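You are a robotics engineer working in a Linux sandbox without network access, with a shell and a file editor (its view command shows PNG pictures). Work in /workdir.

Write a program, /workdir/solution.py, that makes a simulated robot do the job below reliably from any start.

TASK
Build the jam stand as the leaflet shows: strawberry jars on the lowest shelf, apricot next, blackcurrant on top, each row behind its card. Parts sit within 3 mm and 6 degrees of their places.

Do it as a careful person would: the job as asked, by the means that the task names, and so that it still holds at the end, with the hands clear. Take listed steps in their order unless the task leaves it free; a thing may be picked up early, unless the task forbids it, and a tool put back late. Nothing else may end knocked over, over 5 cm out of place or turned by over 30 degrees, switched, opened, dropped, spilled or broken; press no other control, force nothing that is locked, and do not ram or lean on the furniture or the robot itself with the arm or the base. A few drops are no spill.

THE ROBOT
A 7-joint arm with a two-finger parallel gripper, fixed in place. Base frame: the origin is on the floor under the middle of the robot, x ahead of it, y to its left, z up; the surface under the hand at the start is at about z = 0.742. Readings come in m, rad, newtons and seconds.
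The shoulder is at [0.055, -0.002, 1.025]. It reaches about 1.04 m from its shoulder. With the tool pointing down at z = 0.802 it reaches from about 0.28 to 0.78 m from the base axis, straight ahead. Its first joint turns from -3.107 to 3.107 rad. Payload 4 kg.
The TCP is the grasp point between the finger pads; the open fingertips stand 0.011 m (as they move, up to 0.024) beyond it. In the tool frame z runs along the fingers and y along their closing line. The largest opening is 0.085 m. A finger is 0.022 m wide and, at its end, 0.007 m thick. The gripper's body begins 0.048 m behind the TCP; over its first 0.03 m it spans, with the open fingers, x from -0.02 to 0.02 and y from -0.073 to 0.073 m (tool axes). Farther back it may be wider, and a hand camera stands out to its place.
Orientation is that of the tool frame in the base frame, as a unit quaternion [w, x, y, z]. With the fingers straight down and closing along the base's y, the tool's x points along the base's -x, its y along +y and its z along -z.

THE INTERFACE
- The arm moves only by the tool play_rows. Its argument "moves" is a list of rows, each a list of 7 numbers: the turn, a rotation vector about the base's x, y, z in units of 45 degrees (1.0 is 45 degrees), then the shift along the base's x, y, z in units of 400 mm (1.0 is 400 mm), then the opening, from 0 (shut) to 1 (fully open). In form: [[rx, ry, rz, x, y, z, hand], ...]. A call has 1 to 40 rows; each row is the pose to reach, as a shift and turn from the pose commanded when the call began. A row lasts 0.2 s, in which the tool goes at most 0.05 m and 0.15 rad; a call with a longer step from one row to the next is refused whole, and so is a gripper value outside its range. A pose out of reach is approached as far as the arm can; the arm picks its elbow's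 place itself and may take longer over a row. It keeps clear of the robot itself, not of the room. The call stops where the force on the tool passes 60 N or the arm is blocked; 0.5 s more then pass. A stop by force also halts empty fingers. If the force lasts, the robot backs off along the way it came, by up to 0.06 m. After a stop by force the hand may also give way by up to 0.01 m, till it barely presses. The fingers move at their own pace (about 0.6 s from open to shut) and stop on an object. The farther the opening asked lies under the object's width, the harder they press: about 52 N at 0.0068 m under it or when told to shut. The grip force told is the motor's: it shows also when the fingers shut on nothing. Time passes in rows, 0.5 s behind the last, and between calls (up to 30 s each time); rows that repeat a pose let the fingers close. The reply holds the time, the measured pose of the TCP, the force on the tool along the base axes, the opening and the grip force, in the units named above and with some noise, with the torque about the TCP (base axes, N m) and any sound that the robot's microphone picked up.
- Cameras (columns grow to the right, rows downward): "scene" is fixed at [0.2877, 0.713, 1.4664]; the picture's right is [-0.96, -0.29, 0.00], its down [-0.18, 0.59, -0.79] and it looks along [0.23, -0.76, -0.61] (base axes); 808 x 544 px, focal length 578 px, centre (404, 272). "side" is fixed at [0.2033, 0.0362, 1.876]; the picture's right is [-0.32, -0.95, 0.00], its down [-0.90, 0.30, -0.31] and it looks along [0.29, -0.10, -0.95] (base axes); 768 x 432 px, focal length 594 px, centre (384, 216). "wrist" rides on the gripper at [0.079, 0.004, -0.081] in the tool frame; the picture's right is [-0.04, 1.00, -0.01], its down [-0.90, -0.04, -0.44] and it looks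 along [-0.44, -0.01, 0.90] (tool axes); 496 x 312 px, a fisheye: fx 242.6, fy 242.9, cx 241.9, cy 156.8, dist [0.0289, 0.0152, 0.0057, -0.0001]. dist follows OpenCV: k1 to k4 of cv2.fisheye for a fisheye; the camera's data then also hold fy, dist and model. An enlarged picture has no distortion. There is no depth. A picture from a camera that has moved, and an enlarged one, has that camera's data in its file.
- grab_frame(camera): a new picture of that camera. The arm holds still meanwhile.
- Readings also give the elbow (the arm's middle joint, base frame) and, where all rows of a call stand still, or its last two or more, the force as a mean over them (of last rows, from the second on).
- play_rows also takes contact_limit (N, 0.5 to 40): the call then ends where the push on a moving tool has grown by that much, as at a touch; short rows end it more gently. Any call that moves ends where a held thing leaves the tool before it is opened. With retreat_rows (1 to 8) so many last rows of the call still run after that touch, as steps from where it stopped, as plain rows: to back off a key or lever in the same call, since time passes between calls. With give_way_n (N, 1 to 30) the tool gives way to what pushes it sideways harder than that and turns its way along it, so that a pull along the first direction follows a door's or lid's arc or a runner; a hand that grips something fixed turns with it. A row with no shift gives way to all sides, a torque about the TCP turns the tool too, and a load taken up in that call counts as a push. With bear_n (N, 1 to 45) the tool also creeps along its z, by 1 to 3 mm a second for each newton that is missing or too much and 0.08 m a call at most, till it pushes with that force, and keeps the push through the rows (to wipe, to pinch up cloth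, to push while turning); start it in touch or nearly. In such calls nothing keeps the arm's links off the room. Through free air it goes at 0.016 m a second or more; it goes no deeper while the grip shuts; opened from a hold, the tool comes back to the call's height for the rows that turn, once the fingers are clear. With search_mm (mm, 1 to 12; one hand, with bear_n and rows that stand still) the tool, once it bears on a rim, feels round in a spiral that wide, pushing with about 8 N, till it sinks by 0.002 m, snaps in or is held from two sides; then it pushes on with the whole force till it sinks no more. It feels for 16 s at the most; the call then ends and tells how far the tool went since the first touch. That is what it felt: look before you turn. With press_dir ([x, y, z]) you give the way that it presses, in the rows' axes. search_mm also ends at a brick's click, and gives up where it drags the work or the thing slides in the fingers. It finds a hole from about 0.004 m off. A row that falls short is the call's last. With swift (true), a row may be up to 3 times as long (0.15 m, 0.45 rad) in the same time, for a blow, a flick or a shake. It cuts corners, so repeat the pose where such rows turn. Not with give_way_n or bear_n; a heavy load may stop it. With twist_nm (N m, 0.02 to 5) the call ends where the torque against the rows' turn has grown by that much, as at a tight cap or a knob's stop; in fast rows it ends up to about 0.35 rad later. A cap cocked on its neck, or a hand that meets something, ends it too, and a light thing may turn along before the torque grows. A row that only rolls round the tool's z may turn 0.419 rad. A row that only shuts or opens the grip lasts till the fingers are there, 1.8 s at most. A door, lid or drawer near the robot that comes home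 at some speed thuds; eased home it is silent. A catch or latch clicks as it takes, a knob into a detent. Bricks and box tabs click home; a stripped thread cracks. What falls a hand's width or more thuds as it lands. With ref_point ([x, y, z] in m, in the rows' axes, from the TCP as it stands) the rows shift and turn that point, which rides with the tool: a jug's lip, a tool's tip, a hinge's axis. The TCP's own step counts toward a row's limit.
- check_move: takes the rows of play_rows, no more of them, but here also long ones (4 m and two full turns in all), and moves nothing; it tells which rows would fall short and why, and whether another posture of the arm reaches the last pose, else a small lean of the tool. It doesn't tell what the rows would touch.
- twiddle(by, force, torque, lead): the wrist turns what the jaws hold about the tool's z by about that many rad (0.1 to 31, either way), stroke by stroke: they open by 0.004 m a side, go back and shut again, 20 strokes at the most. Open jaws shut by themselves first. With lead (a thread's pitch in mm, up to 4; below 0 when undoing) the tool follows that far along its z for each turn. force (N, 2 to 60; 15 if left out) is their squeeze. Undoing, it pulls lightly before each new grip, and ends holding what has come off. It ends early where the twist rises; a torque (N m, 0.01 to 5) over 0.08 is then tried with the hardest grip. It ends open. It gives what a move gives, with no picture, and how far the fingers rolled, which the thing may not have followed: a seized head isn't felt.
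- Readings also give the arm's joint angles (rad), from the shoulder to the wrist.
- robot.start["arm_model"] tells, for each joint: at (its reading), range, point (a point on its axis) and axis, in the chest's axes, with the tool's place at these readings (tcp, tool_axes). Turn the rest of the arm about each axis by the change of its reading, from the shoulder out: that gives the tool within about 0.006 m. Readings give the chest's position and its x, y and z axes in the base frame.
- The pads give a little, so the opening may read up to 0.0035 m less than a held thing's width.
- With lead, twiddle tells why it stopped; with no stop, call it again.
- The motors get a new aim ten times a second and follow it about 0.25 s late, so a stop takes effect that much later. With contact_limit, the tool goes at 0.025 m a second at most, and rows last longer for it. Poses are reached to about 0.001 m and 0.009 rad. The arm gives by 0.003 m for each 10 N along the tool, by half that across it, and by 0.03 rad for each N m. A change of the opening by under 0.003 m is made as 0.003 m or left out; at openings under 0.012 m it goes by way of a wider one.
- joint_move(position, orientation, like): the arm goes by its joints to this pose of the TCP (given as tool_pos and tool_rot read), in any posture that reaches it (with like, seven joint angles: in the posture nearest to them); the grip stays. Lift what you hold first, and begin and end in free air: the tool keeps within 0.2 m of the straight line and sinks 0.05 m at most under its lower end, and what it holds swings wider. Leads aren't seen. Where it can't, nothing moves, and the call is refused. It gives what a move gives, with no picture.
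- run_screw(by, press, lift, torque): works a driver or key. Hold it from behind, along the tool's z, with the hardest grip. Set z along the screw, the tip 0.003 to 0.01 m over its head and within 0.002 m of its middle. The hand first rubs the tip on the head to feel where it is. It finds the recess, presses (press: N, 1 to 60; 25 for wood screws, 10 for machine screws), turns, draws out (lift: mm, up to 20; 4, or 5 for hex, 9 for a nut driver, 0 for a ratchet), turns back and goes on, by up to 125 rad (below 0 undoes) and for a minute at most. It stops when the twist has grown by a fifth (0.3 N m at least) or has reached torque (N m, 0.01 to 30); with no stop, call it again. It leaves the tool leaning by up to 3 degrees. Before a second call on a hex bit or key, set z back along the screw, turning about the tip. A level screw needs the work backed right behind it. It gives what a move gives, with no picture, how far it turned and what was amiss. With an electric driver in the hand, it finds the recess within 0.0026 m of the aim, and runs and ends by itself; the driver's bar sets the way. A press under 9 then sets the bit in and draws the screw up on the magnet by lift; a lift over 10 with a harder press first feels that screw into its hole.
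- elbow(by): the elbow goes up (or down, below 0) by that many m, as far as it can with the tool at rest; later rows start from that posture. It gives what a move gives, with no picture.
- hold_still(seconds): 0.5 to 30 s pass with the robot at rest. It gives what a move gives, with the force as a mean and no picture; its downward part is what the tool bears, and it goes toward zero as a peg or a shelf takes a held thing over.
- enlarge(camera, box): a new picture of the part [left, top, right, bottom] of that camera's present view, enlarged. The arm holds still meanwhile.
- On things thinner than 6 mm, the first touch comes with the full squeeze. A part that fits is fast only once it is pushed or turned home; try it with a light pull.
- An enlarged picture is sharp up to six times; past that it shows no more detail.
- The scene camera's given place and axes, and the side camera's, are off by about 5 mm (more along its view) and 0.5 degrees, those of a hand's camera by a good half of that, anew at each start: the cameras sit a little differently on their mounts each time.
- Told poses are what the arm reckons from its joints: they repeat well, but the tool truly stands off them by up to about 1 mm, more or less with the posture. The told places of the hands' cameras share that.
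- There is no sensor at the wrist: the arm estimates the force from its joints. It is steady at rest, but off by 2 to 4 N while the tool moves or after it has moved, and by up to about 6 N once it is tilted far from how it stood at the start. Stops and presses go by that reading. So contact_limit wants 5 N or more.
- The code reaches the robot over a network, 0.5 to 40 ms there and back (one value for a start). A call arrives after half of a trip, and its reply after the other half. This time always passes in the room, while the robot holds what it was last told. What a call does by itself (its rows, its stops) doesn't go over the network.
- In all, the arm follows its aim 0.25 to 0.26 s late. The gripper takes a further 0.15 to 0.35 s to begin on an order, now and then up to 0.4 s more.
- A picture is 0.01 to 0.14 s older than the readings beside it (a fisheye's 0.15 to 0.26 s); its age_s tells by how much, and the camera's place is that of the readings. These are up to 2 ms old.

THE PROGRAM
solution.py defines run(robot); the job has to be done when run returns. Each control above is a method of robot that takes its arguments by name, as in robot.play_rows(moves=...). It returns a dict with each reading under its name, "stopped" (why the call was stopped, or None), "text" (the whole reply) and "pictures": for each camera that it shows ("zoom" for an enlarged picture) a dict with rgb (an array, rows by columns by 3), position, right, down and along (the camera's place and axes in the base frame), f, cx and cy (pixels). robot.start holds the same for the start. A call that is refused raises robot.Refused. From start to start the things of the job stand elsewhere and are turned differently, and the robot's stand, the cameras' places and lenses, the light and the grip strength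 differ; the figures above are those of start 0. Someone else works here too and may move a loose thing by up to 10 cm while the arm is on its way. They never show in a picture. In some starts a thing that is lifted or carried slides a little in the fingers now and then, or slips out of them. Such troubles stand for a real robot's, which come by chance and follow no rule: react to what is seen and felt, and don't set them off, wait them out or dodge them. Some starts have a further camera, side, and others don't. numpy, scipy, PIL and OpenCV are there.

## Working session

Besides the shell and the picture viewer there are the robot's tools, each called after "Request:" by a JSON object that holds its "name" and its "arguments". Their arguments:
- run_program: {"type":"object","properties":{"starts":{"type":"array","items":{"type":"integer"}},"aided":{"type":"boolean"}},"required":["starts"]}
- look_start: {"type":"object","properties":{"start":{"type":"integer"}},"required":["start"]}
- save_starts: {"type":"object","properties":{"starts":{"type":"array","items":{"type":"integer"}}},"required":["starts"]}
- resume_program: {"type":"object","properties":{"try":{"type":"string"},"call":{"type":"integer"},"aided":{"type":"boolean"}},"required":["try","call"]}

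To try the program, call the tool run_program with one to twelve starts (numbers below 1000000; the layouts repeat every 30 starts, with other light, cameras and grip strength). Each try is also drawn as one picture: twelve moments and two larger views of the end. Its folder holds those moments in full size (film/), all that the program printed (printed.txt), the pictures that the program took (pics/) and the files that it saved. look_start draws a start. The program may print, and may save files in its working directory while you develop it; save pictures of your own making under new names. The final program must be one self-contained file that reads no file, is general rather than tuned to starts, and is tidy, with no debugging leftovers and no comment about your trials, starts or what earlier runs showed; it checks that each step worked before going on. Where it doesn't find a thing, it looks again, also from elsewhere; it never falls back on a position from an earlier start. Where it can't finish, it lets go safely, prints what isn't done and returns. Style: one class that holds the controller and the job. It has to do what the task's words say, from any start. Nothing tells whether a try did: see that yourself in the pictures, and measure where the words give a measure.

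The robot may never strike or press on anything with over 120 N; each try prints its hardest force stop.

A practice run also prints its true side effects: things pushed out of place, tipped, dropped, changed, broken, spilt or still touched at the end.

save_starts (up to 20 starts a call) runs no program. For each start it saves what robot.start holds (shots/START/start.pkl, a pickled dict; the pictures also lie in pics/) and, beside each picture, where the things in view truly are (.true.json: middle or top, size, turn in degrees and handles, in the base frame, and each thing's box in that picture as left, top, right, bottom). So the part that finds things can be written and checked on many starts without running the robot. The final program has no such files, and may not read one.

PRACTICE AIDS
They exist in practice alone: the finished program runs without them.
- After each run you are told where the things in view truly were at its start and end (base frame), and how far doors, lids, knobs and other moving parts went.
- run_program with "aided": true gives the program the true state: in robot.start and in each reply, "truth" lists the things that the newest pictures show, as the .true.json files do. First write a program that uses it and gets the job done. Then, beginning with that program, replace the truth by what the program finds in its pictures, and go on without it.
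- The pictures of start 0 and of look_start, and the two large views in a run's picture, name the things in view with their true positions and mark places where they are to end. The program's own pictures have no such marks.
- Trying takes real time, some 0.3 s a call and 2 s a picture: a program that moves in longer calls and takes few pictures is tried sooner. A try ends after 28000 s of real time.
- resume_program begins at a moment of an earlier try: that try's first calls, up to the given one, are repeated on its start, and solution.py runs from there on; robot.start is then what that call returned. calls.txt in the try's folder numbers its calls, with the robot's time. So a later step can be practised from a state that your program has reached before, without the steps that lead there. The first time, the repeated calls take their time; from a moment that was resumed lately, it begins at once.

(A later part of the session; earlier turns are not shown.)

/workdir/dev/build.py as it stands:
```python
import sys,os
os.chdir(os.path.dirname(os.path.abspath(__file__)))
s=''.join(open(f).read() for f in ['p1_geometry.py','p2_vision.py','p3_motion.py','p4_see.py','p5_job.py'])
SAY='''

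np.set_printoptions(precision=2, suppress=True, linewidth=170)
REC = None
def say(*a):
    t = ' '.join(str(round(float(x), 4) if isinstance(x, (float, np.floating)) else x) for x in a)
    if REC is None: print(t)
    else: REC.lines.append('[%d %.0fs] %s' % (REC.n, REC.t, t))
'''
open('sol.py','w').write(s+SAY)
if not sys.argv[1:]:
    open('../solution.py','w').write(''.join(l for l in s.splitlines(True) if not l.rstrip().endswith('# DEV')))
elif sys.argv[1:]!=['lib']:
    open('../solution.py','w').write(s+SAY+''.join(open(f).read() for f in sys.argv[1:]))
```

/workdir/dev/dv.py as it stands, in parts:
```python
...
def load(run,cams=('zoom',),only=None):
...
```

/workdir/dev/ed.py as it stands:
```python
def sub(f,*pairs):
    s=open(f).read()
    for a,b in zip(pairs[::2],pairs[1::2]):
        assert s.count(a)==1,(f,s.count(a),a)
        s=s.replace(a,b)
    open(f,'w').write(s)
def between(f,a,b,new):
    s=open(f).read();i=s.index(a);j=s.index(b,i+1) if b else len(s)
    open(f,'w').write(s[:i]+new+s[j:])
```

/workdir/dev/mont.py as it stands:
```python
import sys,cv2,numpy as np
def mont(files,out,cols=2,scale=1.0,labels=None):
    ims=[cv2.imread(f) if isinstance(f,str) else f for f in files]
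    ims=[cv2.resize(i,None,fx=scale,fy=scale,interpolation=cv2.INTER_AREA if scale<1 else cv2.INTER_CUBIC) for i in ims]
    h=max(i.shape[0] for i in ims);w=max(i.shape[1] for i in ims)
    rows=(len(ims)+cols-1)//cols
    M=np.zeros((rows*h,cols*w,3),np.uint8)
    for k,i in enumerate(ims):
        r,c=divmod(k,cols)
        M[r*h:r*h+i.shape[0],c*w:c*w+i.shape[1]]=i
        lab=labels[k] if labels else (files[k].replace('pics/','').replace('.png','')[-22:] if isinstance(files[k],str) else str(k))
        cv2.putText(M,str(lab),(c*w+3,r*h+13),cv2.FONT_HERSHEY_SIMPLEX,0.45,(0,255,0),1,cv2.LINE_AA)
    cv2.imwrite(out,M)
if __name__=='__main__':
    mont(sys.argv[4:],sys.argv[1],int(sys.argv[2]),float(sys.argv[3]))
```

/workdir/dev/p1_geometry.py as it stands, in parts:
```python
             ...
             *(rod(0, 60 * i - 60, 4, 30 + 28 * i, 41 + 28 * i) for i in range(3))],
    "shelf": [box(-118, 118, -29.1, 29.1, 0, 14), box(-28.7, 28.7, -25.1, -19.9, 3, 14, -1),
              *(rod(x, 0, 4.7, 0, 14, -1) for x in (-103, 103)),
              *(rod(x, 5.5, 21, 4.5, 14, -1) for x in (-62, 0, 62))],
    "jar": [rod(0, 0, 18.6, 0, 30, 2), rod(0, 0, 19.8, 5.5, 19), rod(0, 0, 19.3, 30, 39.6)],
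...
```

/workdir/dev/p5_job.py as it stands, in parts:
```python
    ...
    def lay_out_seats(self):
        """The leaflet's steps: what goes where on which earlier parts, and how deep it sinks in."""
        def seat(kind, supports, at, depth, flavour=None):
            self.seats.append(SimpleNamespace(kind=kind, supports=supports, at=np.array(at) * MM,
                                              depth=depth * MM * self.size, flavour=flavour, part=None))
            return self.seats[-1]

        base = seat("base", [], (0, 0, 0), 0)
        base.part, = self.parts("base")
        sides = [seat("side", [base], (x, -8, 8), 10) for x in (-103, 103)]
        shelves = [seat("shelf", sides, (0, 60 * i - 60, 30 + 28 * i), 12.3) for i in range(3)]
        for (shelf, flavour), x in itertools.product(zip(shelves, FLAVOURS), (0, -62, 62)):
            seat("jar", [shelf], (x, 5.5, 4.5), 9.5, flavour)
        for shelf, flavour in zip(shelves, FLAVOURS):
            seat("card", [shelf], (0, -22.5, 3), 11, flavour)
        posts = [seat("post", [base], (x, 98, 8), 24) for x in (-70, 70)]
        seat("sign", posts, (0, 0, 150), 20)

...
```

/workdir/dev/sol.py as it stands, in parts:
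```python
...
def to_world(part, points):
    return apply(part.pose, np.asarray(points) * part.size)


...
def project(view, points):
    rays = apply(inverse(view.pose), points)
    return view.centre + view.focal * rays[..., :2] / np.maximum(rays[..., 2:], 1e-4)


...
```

View /workdir/runs/011_start1/film.png

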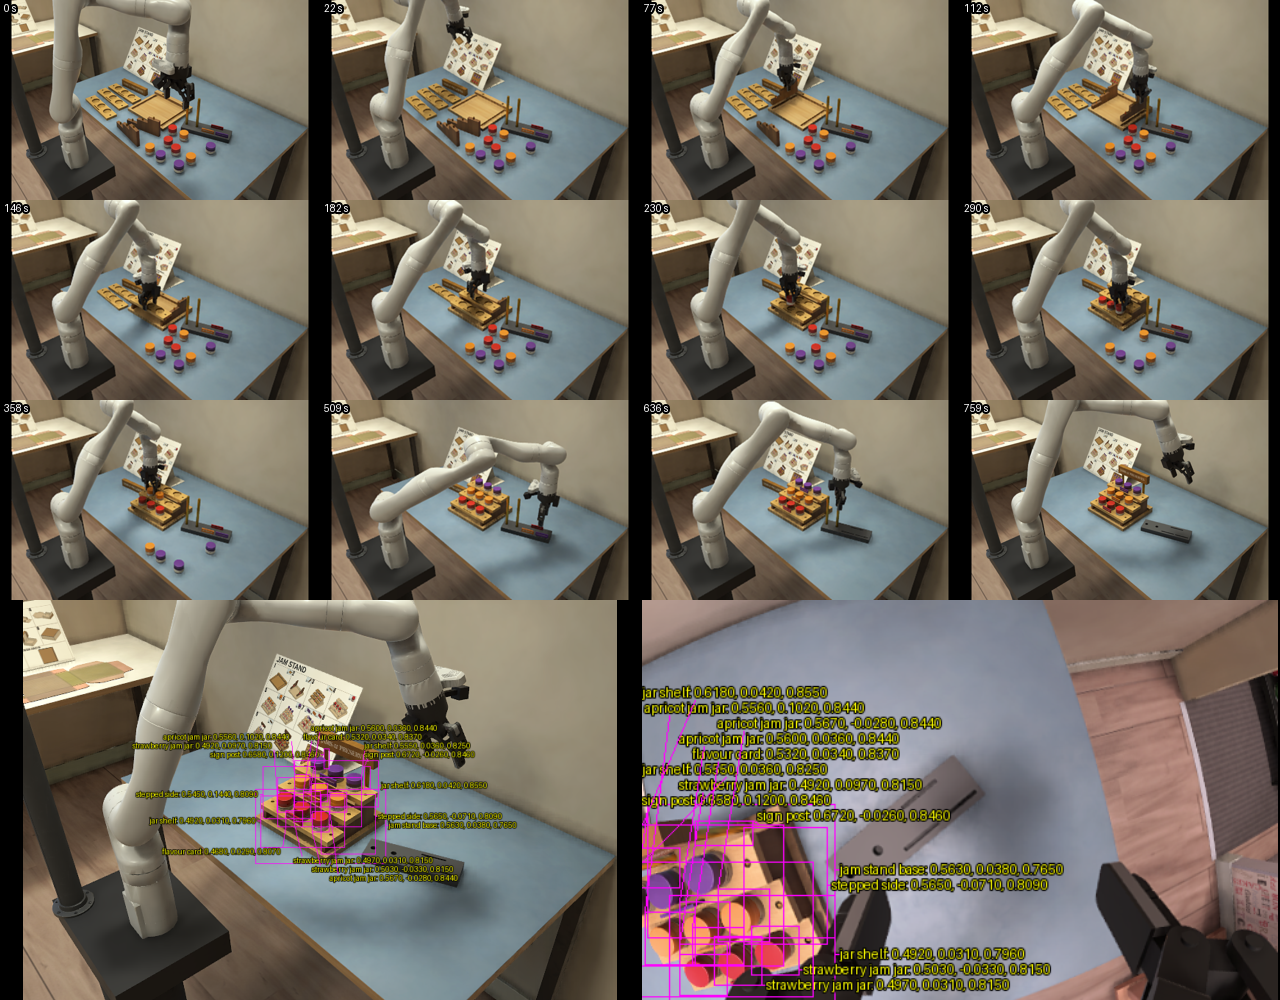

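```bash
cd /workdir/dev; grep -v -E "trim|stop stopped in row.*changed|base view" ../runs/011_start1/trace.txt | sed -n '14,60p' | cut -c1-120; echo ...;  grep -v -E "stop stopped in row.*changed|base view" ../runs/011_start1/trace.txt | awk '/ card .* seat/{f=1} f' | cut -c1-120
```

```text
[25 30s] jar hues [-1.48 -1.47 -1.45  0.08  0.08  0.08  0.52  0.56  0.58]
[25 30s] card hues [-1.48  0.03  0.5 ]
[25 30s] side None seat cost 0.45 [ 0.   19.93 50.36] pitch 1
[28 64s]   locate side 1 0.81 [ 0.34 -0.29  0.61]
[33 72s]   closed 15.6 15.7 [-0.69 -0.48  0.47  2.79  0.44 -1.15]
[37 78s]   gauge 0.72 0.82 [-0.71 -0.    0.11 -6.58 -5.42  0.17]
[37 78s]   locate base 1 0.91 [0.22 0.52 1.99]
[43 85s]   poke (0, 0) err [-0.04  0.28 -0.35  1.22 -2.89  4.23] [-0.5  0.5 -1. ]
[48 91s]   locate base 1 0.9 [ 0.07  0.07 -2.  ]
[48 91s]   locate side 1 0.78 [-0.08  0.05  1.74]
[48 91s] side None seat cost 1.46 [ 0.   39.87 60.85] pitch 1
[51 96s]   locate side 1 0.83 [ 0.03 -0.45 -0.51]
[58 106s]   closed 15.6 15.7 [ 0.6   0.06  0.18 -2.83  0.1   0.94]
[62 113s]   gauge 0.64 0.77 [-0.47  0.15  0.26 -8.05 -2.36  0.92]
[62 113s]   locate base 2 0.88 [-0.29 -0.19  1.03]
[65 118s]   poke (0, 0) err [ 0.55  0.33 -0.75  0.11 -0.16 -1.54] [-0.3  0.3 -1.9]
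[70 124s]   locate base 2 0.88 [ 0.   -0.19  0.06]
[70 124s]   locate side 1 0.77 [ 0.51 -0.15 -0.88]
[70 124s] shelf None seat cost 0.2 [ 0.    0.   15.74] pitch 1
[73 131s]   locate shelf 1 0.92 [-0.82  0.67  1.13]
[80 139s]   closed 61.1 61.1 [-0.64  0.21 -0.01  1.39 -1.44 -2.23]
[84 144s]   gauge 0.78 0.85 [ 0.12 -0.53  0.09  2.09 -1.72 -0.23]
[84 144s]   locate base 3 0.85 [-1.85 -0.07 -7.58]
[87 149s]   poke (0, 0) err [ 0.03  0.4   0.03  4.3  -0.22 -3.48] [-0.8 -2.2  0.1]
[92 154s]   locate base 3 0.8 [1.02 0.27 4.52]
[92 154s]   locate shelf 1 0.88 [-1.02  0.11 -6.27]
[92 154s] shelf None seat cost 0.66 [ 0.    0.   15.74] pitch 1
[95 160s]   locate shelf 1 0.9 [-0.86  0.79  0.17]
[103 168s]   closed 61.1 61.1 [ 0.18 -0.04 -0.21 -1.43 -1.39 -0.31]
[107 173s]   gauge 0.8 0.87 [ 0.23 -0.49  0.22 -0.62 -4.91  0.34]
[107 173s]   locate base 4 0.93 [ 0.32 -0.12  0.63]
[110 178s]   poke (0, 0) err [ 0.43  0.38  0.16  1.48 -0.05 -0.15] [ 1.7 -1.9  0.3]
[115 183s]   locate base 4 0.86 [0.13 0.   1.35]
[115 183s]   locate shelf 1 0.88 [-0.22 -0.33 -0.76]
[115 183s] shelf None seat cost 2.49 [ 0.    0.   19.93] pitch 1
[118 188s]   locate shelf 1 0.88 [-0.8   0.92  0.37]
[123 195s]   closed 61.1 61.1 [ 0.28  0.05  0.1   1.47 -4.23  1.29]
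[127 200s]   gauge 0.81 0.86 [-0.02 -0.48  0.16  0.89 -1.96  3.34]
[127 200s]   locate base 5 0.91 [ 0.34 -0.12 -0.99]
[133 208s]   poke (0, 0) err [ 0.5   0.37 -0.02  2.95 -1.54 -3.35] [0.6 0.  0. ]
[138 213s]   locate base 5 0.88 [ 0.47  0.02 -2.94]
[138 213s]   locate shelf 1 0.87 [-0.36 -0.55 -2.66]
[138 213s] jar strawberry seat cost 0.53 [ 0.    0.   32.52] pitch 1
[141 219s]   locate jar 1 0.88 [-0.16  0.44  0.  ]
[146 225s]   closed 42.1 41.5 [ 0.7  -0.24  0.88  3.69 -2.52 -1.42]
[150 231s]   gauge 0.78 0.79 [-0.09 -0.2  -0.42  2.17  0.15 -0.09]
[150 231s]   locate base 6 0.87 [ 0.59  0.05 -0.48]
...
[322 489s] card strawberry seat cost 3.9 [32.52  0.   31.47] pitch 1
[325 510s]   locate card 1 0.81 [-0.37 -0.19  2.33]
[327 517s]   trim [-0.    0.25 -0.22 -0.12 -0.19 -0.61] [-0.    0.25 -0.22]
[330 520s]   closed 3.9 4.0 [-0.18  0.16 -0.1  -1.07 -1.69 -5.33]
[334 528s]   gauge 0.85 0.9 [ 0.3  -0.25 -0.04 -2.56  4.08 -3.15]
[334 528s]   locate base 15 0.79 [-0.18 -0.1  -1.89]
[336 532s]   trim [ 0.16  0.41 -0.11 -0.15  0.02  0.  ] [ 0.17  0.47 -0.12]
[337 534s]   poke (0, 0) err [ 0.3  -0.08  1.02 -1.35 -0.22  0.01] [-0.7  0.1 -0.4]
[342 539s]   locate base 15 0.82 [-0.26  0.03 -0.48]
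[342 539s]   locate card 1 0.82 [ 0.08 -0.43 -1.09]
[342 539s] card blackcurrant seat cost 3.96 [-32.52   0.    31.47] pitch 1
[345 555s]   locate card 1 0.86 [-0.92 -0.58  0.15]
[347 559s]   trim [ 0.11  0.62  0.08  0.19 -0.12  0.27] [0.11 0.62 0.08]
[350 562s]   closed 3.9 4.0 [-0.13 -0.27  0.1   1.07  1.69  2.37]
[354 569s]   gauge 0.86 0.92 [ 0.28 -0.11  0.26 -7.66  0.08 -1.63]
[354 569s]   locate base 16 0.79 [ 0.37  0.11 -0.68]
[356 573s]   trim [-0.56  0.29 -0.26  0.32 -0.18 -0.28] [-0.63  0.08 -0.21]
[357 575s]   poke (0, 0) err [ 0.14  0.25  1.13 -0.   -1.69 -2.44] [-1.5  0.6  0.6]
[362 580s]   locate base 16 0.79 [-0.09 -0.15 -0.05]
[362 580s]   locate card 1 0.82 [ 0.01  0.15 -3.72]
[362 580s] card apricot seat cost 5.94 [30.42  0.   31.47] pitch 1
[365 595s]   locate card 1 0.88 [ 0.09 -0.14  0.85]
[367 604s]   trim [ 0.26 -0.52 -0.12  0.    0.   -0.44] [ 0.26 -0.52 -0.12]
[370 607s]   closed 3.9 4.0 [ 0.04 -0.74  0.1   1.69 -1.07 -3.85]
[374 614s]   gauge 0.0 0.0 [-0.13 -0.   -0.1  -0.01 -1.22  0.01]
[374 614s]   locate base 17 0.81 [ 0.36 -0.08  1.98]
[376 617s]   trim [-0.32 -0.22  0.11 -0.14 -0.37 -0.07] [-0.46 -0.15  0.01]
[377 619s]   poke (0, 0) err [-0.08  0.04  1.   -0.13 -1.75 -0.62] [ 0.7 -1.2 -1.1]
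[382 624s]   locate base 17 0.79 [ 0.18 -0.05 -0.62]
[382 624s]   locate card 1 0.77 [ 0.68  0.21 -2.1 ]
[382 624s] post None seat cost 1.16 [  0.     0.   138.48] pitch 1
[385 630s]   locate post 1 0.81 [ 1.19 -0.19 -0.  ]
[387 633s]   trim [-0.06 -0.55  0.3  -0.    0.   -0.4 ] [-0.06 -0.55  0.3 ]
[390 638s]   closed 12.5 12.6 [-0.06 -0.19 -0.43 -0.    0.   -3.48]
[394 644s]   gauge 0.66 0.72 [ -1.76  -0.14  -0.08  -0.27 -11.64   0.01]
[394 644s]   locate base 18 0.77 [-0.57  0.37 -1.34]
[396 648s]   trim [ 0.37 -0.1  -0.13  0.04 -0.23 -0.09] [ 0.07 -0.15 -0.13]
[397 652s]   poke (0, 0) err [-0.96 -0.33  0.05  0.35  1.97 -0.82] [-1.1 -1.6 -2. ]
[402 657s]   locate base 18 0.72 [ 0.18  0.03 -0.26]
[402 657s]   locate post 1 0.68 [0.32 1.04 0.  ]
[402 657s] post None seat cost 1.02 [  0.     0.   138.48] pitch 1
[405 663s]   locate post 1 0.78 [-0.18  0.54 -0.  ]
[407 666s]   trim [ 0.04 -0.43 -0.2  -0.04 -0.23  0.25] [ 0.04 -0.43 -0.2 ]
[410 672s]   closed 12.5 12.6 [ 0.13 -0.46 -0.23 -0.    0.    2.2 ]
[414 677s]   gauge 0.74 0.75 [-0.36 -0.37 -0.26  1.56 -1.77 -0.02]
[414 677s]   locate base 19 0.74 [0.05 0.3  2.85]
[416 681s]   trim [ 0.03 -0.65 -0.13  0.5   0.42  0.03] [ 0.58 -1.3  -0.13]
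[418 682s]   trim [-0.72  0.91 -0.52  0.5   0.42  0.03] [-0.17  0.25 -0.52]
[419 686s]   poke (0, 0) err [-1.21 -0.56  0.05 -2.16  1.82  0.22] [ 0.4 -0.9 -1. ]
[424 691s]   locate base 19 0.7 [-0.04 -0.42  1.17]
[424 691s]   locate post 1 0.74 [1.38 0.49 0.  ]
[424 691s] sign None seat cost 0.19 [ 0.    0.   31.47] pitch 1
[427 699s]   locate sign 1 0.92 [-0.36  0.56  0.13]
[429 702s]   trim [ 0.39  0.27 -0.27  0.17 -0.15 -0.48] [ 0.39  0.27 -0.27]
[432 706s]   closed 23.1 22.7 [ 0.52  0.08 -0.21  0.   -0.   -4.19]
[436 712s]   gauge 0.79 0.87 [ 0.27 -0.16  0.11 -2.98 10.08 -3.49]
[436 712s]   locate base 20 0.71 [-0.18 -0.12 -5.  ]
[438 717s]   trim [-0.44 -0.06 -0.04 -0.14 -0.49  0.37] [-0.63 -0.   -0.04]
[439 720s]   poke (0, 0) err [-0.53 -0.3   0.14  1.35 -1.48  3.27] [ 0.6 -0.9 -1.7]
[444 725s]   locate base 20 0.71 [-0.02 -0.22 -0.42]
[444 725s]   locate sign 1 0.9 [-0.65 -0.26  2.28]
[469 759s]   locate base 21 0.69 [ 0.55 -0.1   2.3 ]
[469 759s]   locate rack 1 0.85 [-0.21 -0.64 -4.52]
[469 759s]   locate sign 1 0.81 [-0.16 -0.1  -1.45]
[469 759s]   locate card 1 0.75 [ 0.13  0.   -7.11]
[469 759s]   locate card 1 0.74 [-0.04 -0.15 -1.76]
[469 759s]   locate card 1 0.69 [-0.49  0.22  0.72]
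[469 759s]   locate jar 1 0.74 [ 0.37 -0.25 -0.  ]
[469 759s]   locate jar 1 0.74 [ 0.52  0.04 -0.  ]
[469 759s]   locate jar 1 0.73 [-0.21 -0.4   0.  ]
[469 759s]   locate jar 1 0.59 [ 0.08 -0.36 -0.  ]
[469 759s]   locate jar 1 0.65 [ 0.77 -0.01  0.  ]
[469 759s]   locate jar 1 0.57 [ 0.09 -0.28  0.  ]
[469 759s]   locate jar 1 0.66 [0.54 0.18 0.  ]
[469 759s]   locate jar 1 0.7 [0.41 0.2  0.  ]
[469 759s]   locate jar 1 0.67 [ 0.44 -0.27 -0.  ]
[469 759s] jar hues [-1.31 -1.31 -1.3   0.13  0.13  0.14  0.52  0.54  0.58]
[469 759s] card hues [-1.19  0.11  0.51]
```

```bash
cd /workdir/dev; export OMP_NUM_THREADS=1 OPENBLAS_NUM_THREADS=1; cat > fin.py <<'E'
# crops of the stand from the last tour of each run
from dv import *
ims=[];lab=[]
for r in sys.argv[2:]:
    run='../runs/'+r;S=pickle.load(open(run+'/states.pkl','rb'));ns=sorted(S)[-8:]
    V,L=load(run,only=ns);st=pickle.loads(S[ns[-1]]);b=st['seats'][0].part;c3=to_world(b,[0,0,.09]);C=[]
    for v in V:
        c=project(v,c3);rr=v.focal*0.19/((c3-v.pose[:3,3])@v.pose[:3,2]);k=200/rr
        M=np.array([[k,0,200-k*c[0]],[0,k,200-k*c[1]]])
        C.append((np.linalg.norm(c-[248,200]),cv2.warpAffine(v.rgb[:,:,::-1].copy(),M,(400,400),flags=cv2.INTER_CUBIC)))
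    C.sort(key=lambda c:c[0]);ims+=[c[1] for c in C[:int(sys.argv[1])]];lab+=[r]*int(sys.argv[1])
mont(ims,'a.png',4,1,lab)
E
python3 fin.py 4 011_start0 011_start1; grep -v -E "trim|stop stopped in row.*changed|base view" ../runs/011_start0/trace.txt | grep -B6 -A36 TROUBLE | cut -c1-220; grep poke ../runs/011_start[01]/trace.txt | cut -d: -f2 | cut -c1-90 | awk '{print $4,$5,$7,$8,$9,$10}' | tr '\n' ';'
```

```text
[195 299s]   locate base 8 0.87 [-0.14  0.11  0.61]
[195 299s]   locate jar 1 0.81 [-0.89  0.47 -0.  ]
[195 299s] jar apricot seat cost 0.4 [ 0.    0.   31.44] pitch 1
[198 306s]   locate jar 1 0.82 [ 0.46  0.02 -0.  ]
[205 314s]   closed 40.5 40.2 [ 0.94 -0.11 -0.21 -0.02  4.47  0.65]
[207 317s]   stop stopped in row 6: the held thing left the tool; the commande [ -58.16 -327.39   43.06   -6.07   -1.23 -498.69]
[207 317s] TROUBLE the jar is not in the hand as it should be
[235 354s]   locate base 9 0.73 [-0.21 -0.19 -0.43]
[235 354s]   locate rack 6 0.77 [-0.16 -0.43 -1.54]
[235 354s]   locate jar 1 0.7 [ 0.44 -0.56 -0.  ]
[235 354s]   locate jar 1 0.7 [ 0.21 -0.49 -0.  ]
[235 354s]   locate jar 1 0.66 [ 0.07 -0.79 -0.  ]
[235 354s]   locate shelf 1 0.89 [ 0.12  0.01 -0.5 ]
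[235 354s]   locate shelf 1 0.81 [0.05 0.11 0.64]
[235 354s]   locate post 1 0.85 [0.14 0.37 0.  ]
[235 354s]   locate post 1 0.81 [ 0.03 -0.    0.  ]
[235 354s]   locate card 1 0.68 [ 0.08  0.18 -1.97]
[235 354s]   locate card 1 0.7 [-0.12 -0.01 -0.12]
[235 354s]   locate card 1 0.73 [-0.21 -0.28 -2.15]
[235 354s]   locate sign 1 0.8 [0.   0.05 0.4 ]
[235 354s]   locate jar 1 0.76 [ 0.05 -0.33 -0.  ]
[235 354s]   locate jar 1 0.75 [-0.03 -0.44 -0.  ]
[235 354s]   locate jar 1 0.74 [0.3  0.01 0.  ]
[235 354s]   locate jar 1 0.09 [ -15.38   14.3  -219.83]
[235 354s]   locate jar 1 0.71 [ 0.01 -0.39 -0.  ]
[235 354s]   locate jar 1 0.68 [-0.03 -0.16 -0.  ]
[235 354s] find again jar [ 0.02 -0.03  0.06  0.07  0.06  0.66  0.65  0.36  0.08  0.02  0.02  0.11  0.24  0.52  0.2   0.17  0.2   0.34  0.13  0.04  0.15  0.19  0.04  0.17  0.18] (array([ 366.  , -566.86,  763.07]), array
[235 354s] jar hues [-1.46 -1.46 -1.44  0.05  0.08  0.09  0.47  0.52  0.54]
[235 354s] card hues [-1.36  0.11  0.59]
[235 354s] jar apricot [0. 0. 1.] cost 8.34 [ 0.    0.   16.23] pitch 50
[238 389s]   locate jar 1 0.85 [  0.56  -0.02 -19.45]
[243 396s]   closed 39.9 40.2 [ 0.55 -0.02  1.95 -0.06 -2.13  1.3 ]
[247 405s]   gauge 0.86 0.89 [ 1.15  0.04 -0.35  2.09 15.57  2.61]
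[250 410s]   poke (0, 0) err [-0.12 -0.19 -0.08  2.62 -1.1   0.14] [ 2.2 -0.1  2.3]
[255 415s]   locate jar 1 0.85 [  0.93   0.19 -17.28]
[255 415s] jar apricot seat cost 0.55 [ 0.    0.   31.44] pitch 1
[258 423s]   locate jar 1 0.82 [ 0.33  0.35 -0.  ]
[263 430s]   closed 40.5 40.2 [ 0.4  -0.07  0.2   0.97  1.75 -3.78]
[267 436s]   gauge 0.78 0.79 [ 0.57 -0.05 -0.43  1.1   8.66 -0.02]
[267 436s]   locate base 9 0.85 [ 0.5   0.13 -0.54]
[270 441s]   poke (0, 0) err [ 0.3  -0.13  0.89 -1.36 -2.51 -3.25] [ 0.1  0.5 -0.3]
[275 446s]   locate base 9 0.84 [-0.24  0.1   0.78]
[275 446s]   locate jar 1 0.75 [ 0.11  0.61 -0.  ]
(0, 0) [ 0.27 0.61 -0.17;(0, 0) [ 0.46 0.13 -0.15;(0, 0) [ 0.13 0.14 0.15;(0, 0) [ 0.04 -0.63 0.16;(0, 0) [ 0.04 0.19 0.16;(0, 0) [-0.08 0.43 0.59 -1.68;(0, 0) [-0.37 0.7 0.59 -0.3;(0, 0) [ 0.91 0.11 0.59;(0, 0) [-0.12 -0.19 -0.08 2.62;(0, 0) [ 0.3 -0.13 0.89;(0, 0) [ 0.31 0.48 0.59;(0, 0) [0.36 0.11 0.69 1.37;(0, 0) [-0.43 -0.14 1.6 -0.82;(0, 0) [ 0.32 -0.29 1.52;(0, 0) [ 0.18 -0.26 0.79;(0, 0) [-0.49 0.25 1.37 1.19;(0, 0) [-0.06 -0.33 0.72 -1.61;(0, 0) [ 0.2 -0.08 1.02;(0, 0) [-0.23 -0.2 0.16 3.96;(0, 0) [-0.24 0.1 0.16 -0.55;(0, 0) [-0.15 1.1 20.54 -0.;(1, 0) [ 0.88 0.15 20.14;(-1, 0) [-1.03 1.03 20.34 3.22;(0, 1) [-0.3 2.64 20.64 2.79;(0, -1) [ 0.1 -0.13 0.24;(0, 0) [-0.04 0.28 -0.35 1.22;(0, 0) [ 0.55 0.33 -0.75;(0, 0) [ 0.03 0.4 0.03;(0, 0) [ 0.43 0.38 0.16;(0, 0) [ 0.5 0.37 -0.02;(0, 0) [ 0.21 0.34 0.41;(0, 0) [-0.46 -0.01 0.81 0.;(0, 0) [ 0.41 0.08 0.91;(0, 0) [0.69 0.4 0.64 0.09;(0, 0) [-0. 0.09 0.74 -4.08;(0, 0) [-0.34 -0.15 0.54 -0.09;(0, 0) [ 0.65 0.29 0.77;(0, 0) [-0.27 0.09 0.56 1.91;(0, 0) [-0.13 0.02 0.76 2.51;(0, 0) [ 0.3 -0.08 1.02;(0, 0) [ 0.14 0.25 1.13;(0, 0) [-0.08 0.04 1. -0.13;(0, 0) [-0.96 -0.33 0.05 0.35;(0, 0) [-1.21 -0.56 0.05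 -2.16;(0, 0) [-0.53 -0.3 0.14 1.35;
```

View /workdir/dev/a.png

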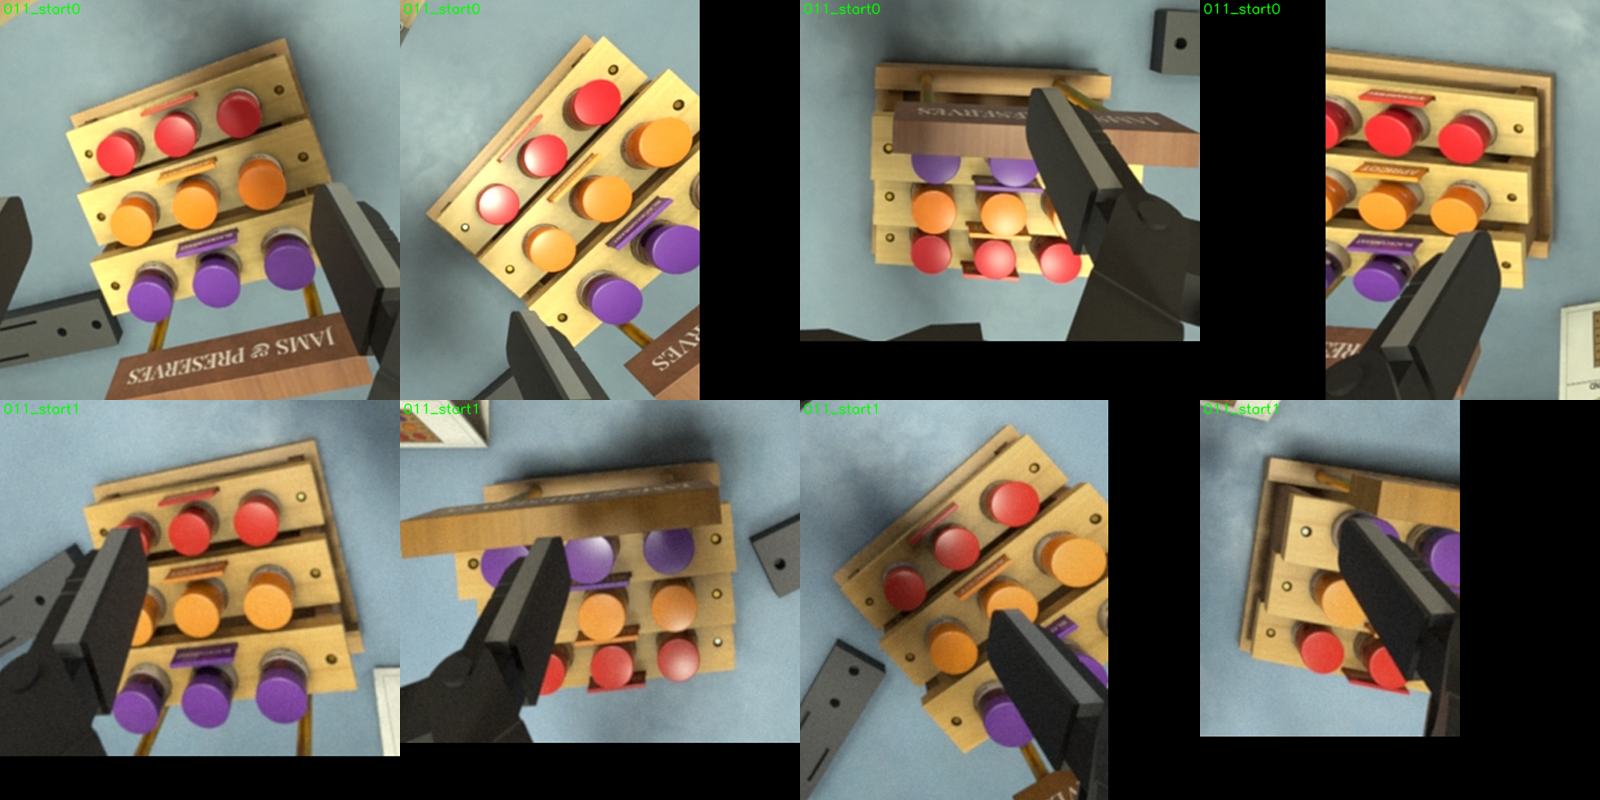

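```bash
cd /workdir/dev; python3 - <<'E'
from ed import *
sub('p1_geometry.py','-19.9, 3, 14, -1','-19.9, 4, 14, -1','21, 4.5, 14, -1','21, 5, 14, -1')
sub('p5_job.py','(x, 5.5, 4.5), 9.5,','(x, 5.5, 5), 9,','(0, -22.5, 3), 11,','(0, -22.5, 4), 10,')
E
python3 build.py hooks.py
cat > rep.py <<'E'
# short report of what was unusual in each run
import sys,re,glob
for d in sorted(sum((glob.glob('../runs/'+a+'*') if '_' not in a else ['../runs/'+a] for a in sys.argv[1:]),[]),key=lambda d:(d[:11],int(d.split('start')[1]))):
    print('==',d[8:]);cur='';pk=[];mult=[]
    for l in open(d+'/trace.txt'):
        l=l.rstrip();n=l.split()[0][1:];t=l.split('] ',1)[1].strip() if '] ' in l else ''
        if ' cost ' in t:
            cur=t.split()[0];pk=[cur,n,0];mult.append(pk)
            if float(t.split('cost ')[1].split()[0])>9 or 'seat' not in t: print('  ',n,t[:100])
        elif t.startswith('poke'): pk[2]+=1
        elif t.startswith('TROUBLE'): print('  ',n,t)
        elif t.startswith('find again'): print('  ',n,re.sub(r' +',' ',t)[:130])
        elif t.startswith('stop') and 'changed by' not in t: print('  ',n,cur,re.sub(r' +',' ',t)[:70])
        elif t.startswith('gauge'):
            a,b=map(float,t.split()[1:3]);v=list(map(float,t.split('[')[1].rstrip(']').split()))
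            if (0<b<.55) or (b>a+.08 and (max(map(abs,v[:3]))>1.5 or abs(v[4])>20)): print('  ',n,cur,re.sub(r' +',' ',t))
        elif t.startswith('locate'):
            sc=float(t.split()[3]);v=list(map(float,t.split('[')[1].rstrip(']').split()))
            if sc<.52 or max(map(abs,v[:2]))>2.3: print('  ',n,re.sub(r' +',' ',t))
    print('   pokes:',[(a,int(b),c) for a,b,c in mult if c>1])
E
python3 rep.py 011
```

```text
== 011_start0
   207 jar stop stopped in row 6: the held thing left the tool; the commande [ -5
   207 TROUBLE the jar is not in the hand as it should be
   235 locate jar 1 0.09 [ -15.38 14.3 -219.83]
   235 find again jar [ 0.02 -0.03 0.06 0.07 0.06 0.66 0.65 0.36 0.08 0.02 0.02 0.11 0.24 0.52 0.2 0.17 0.2 0.34 0.13 0.04 0.15 0.19 0.04
   235 jar apricot [0. 0. 1.] cost 8.34 [ 0.    0.   16.23] pitch 50
   333 jar gauge 0.39 0.83 [ -0.45 0.09 2.12 -1.48 -40.05 0.04]
   353 jar gauge 0.4 0.82 [ -0.7 0.13 2.77 -1.98 -34.61 0.02]
   pokes: [('sign', 490, 5)]
== 011_start1
   pokes: []
```

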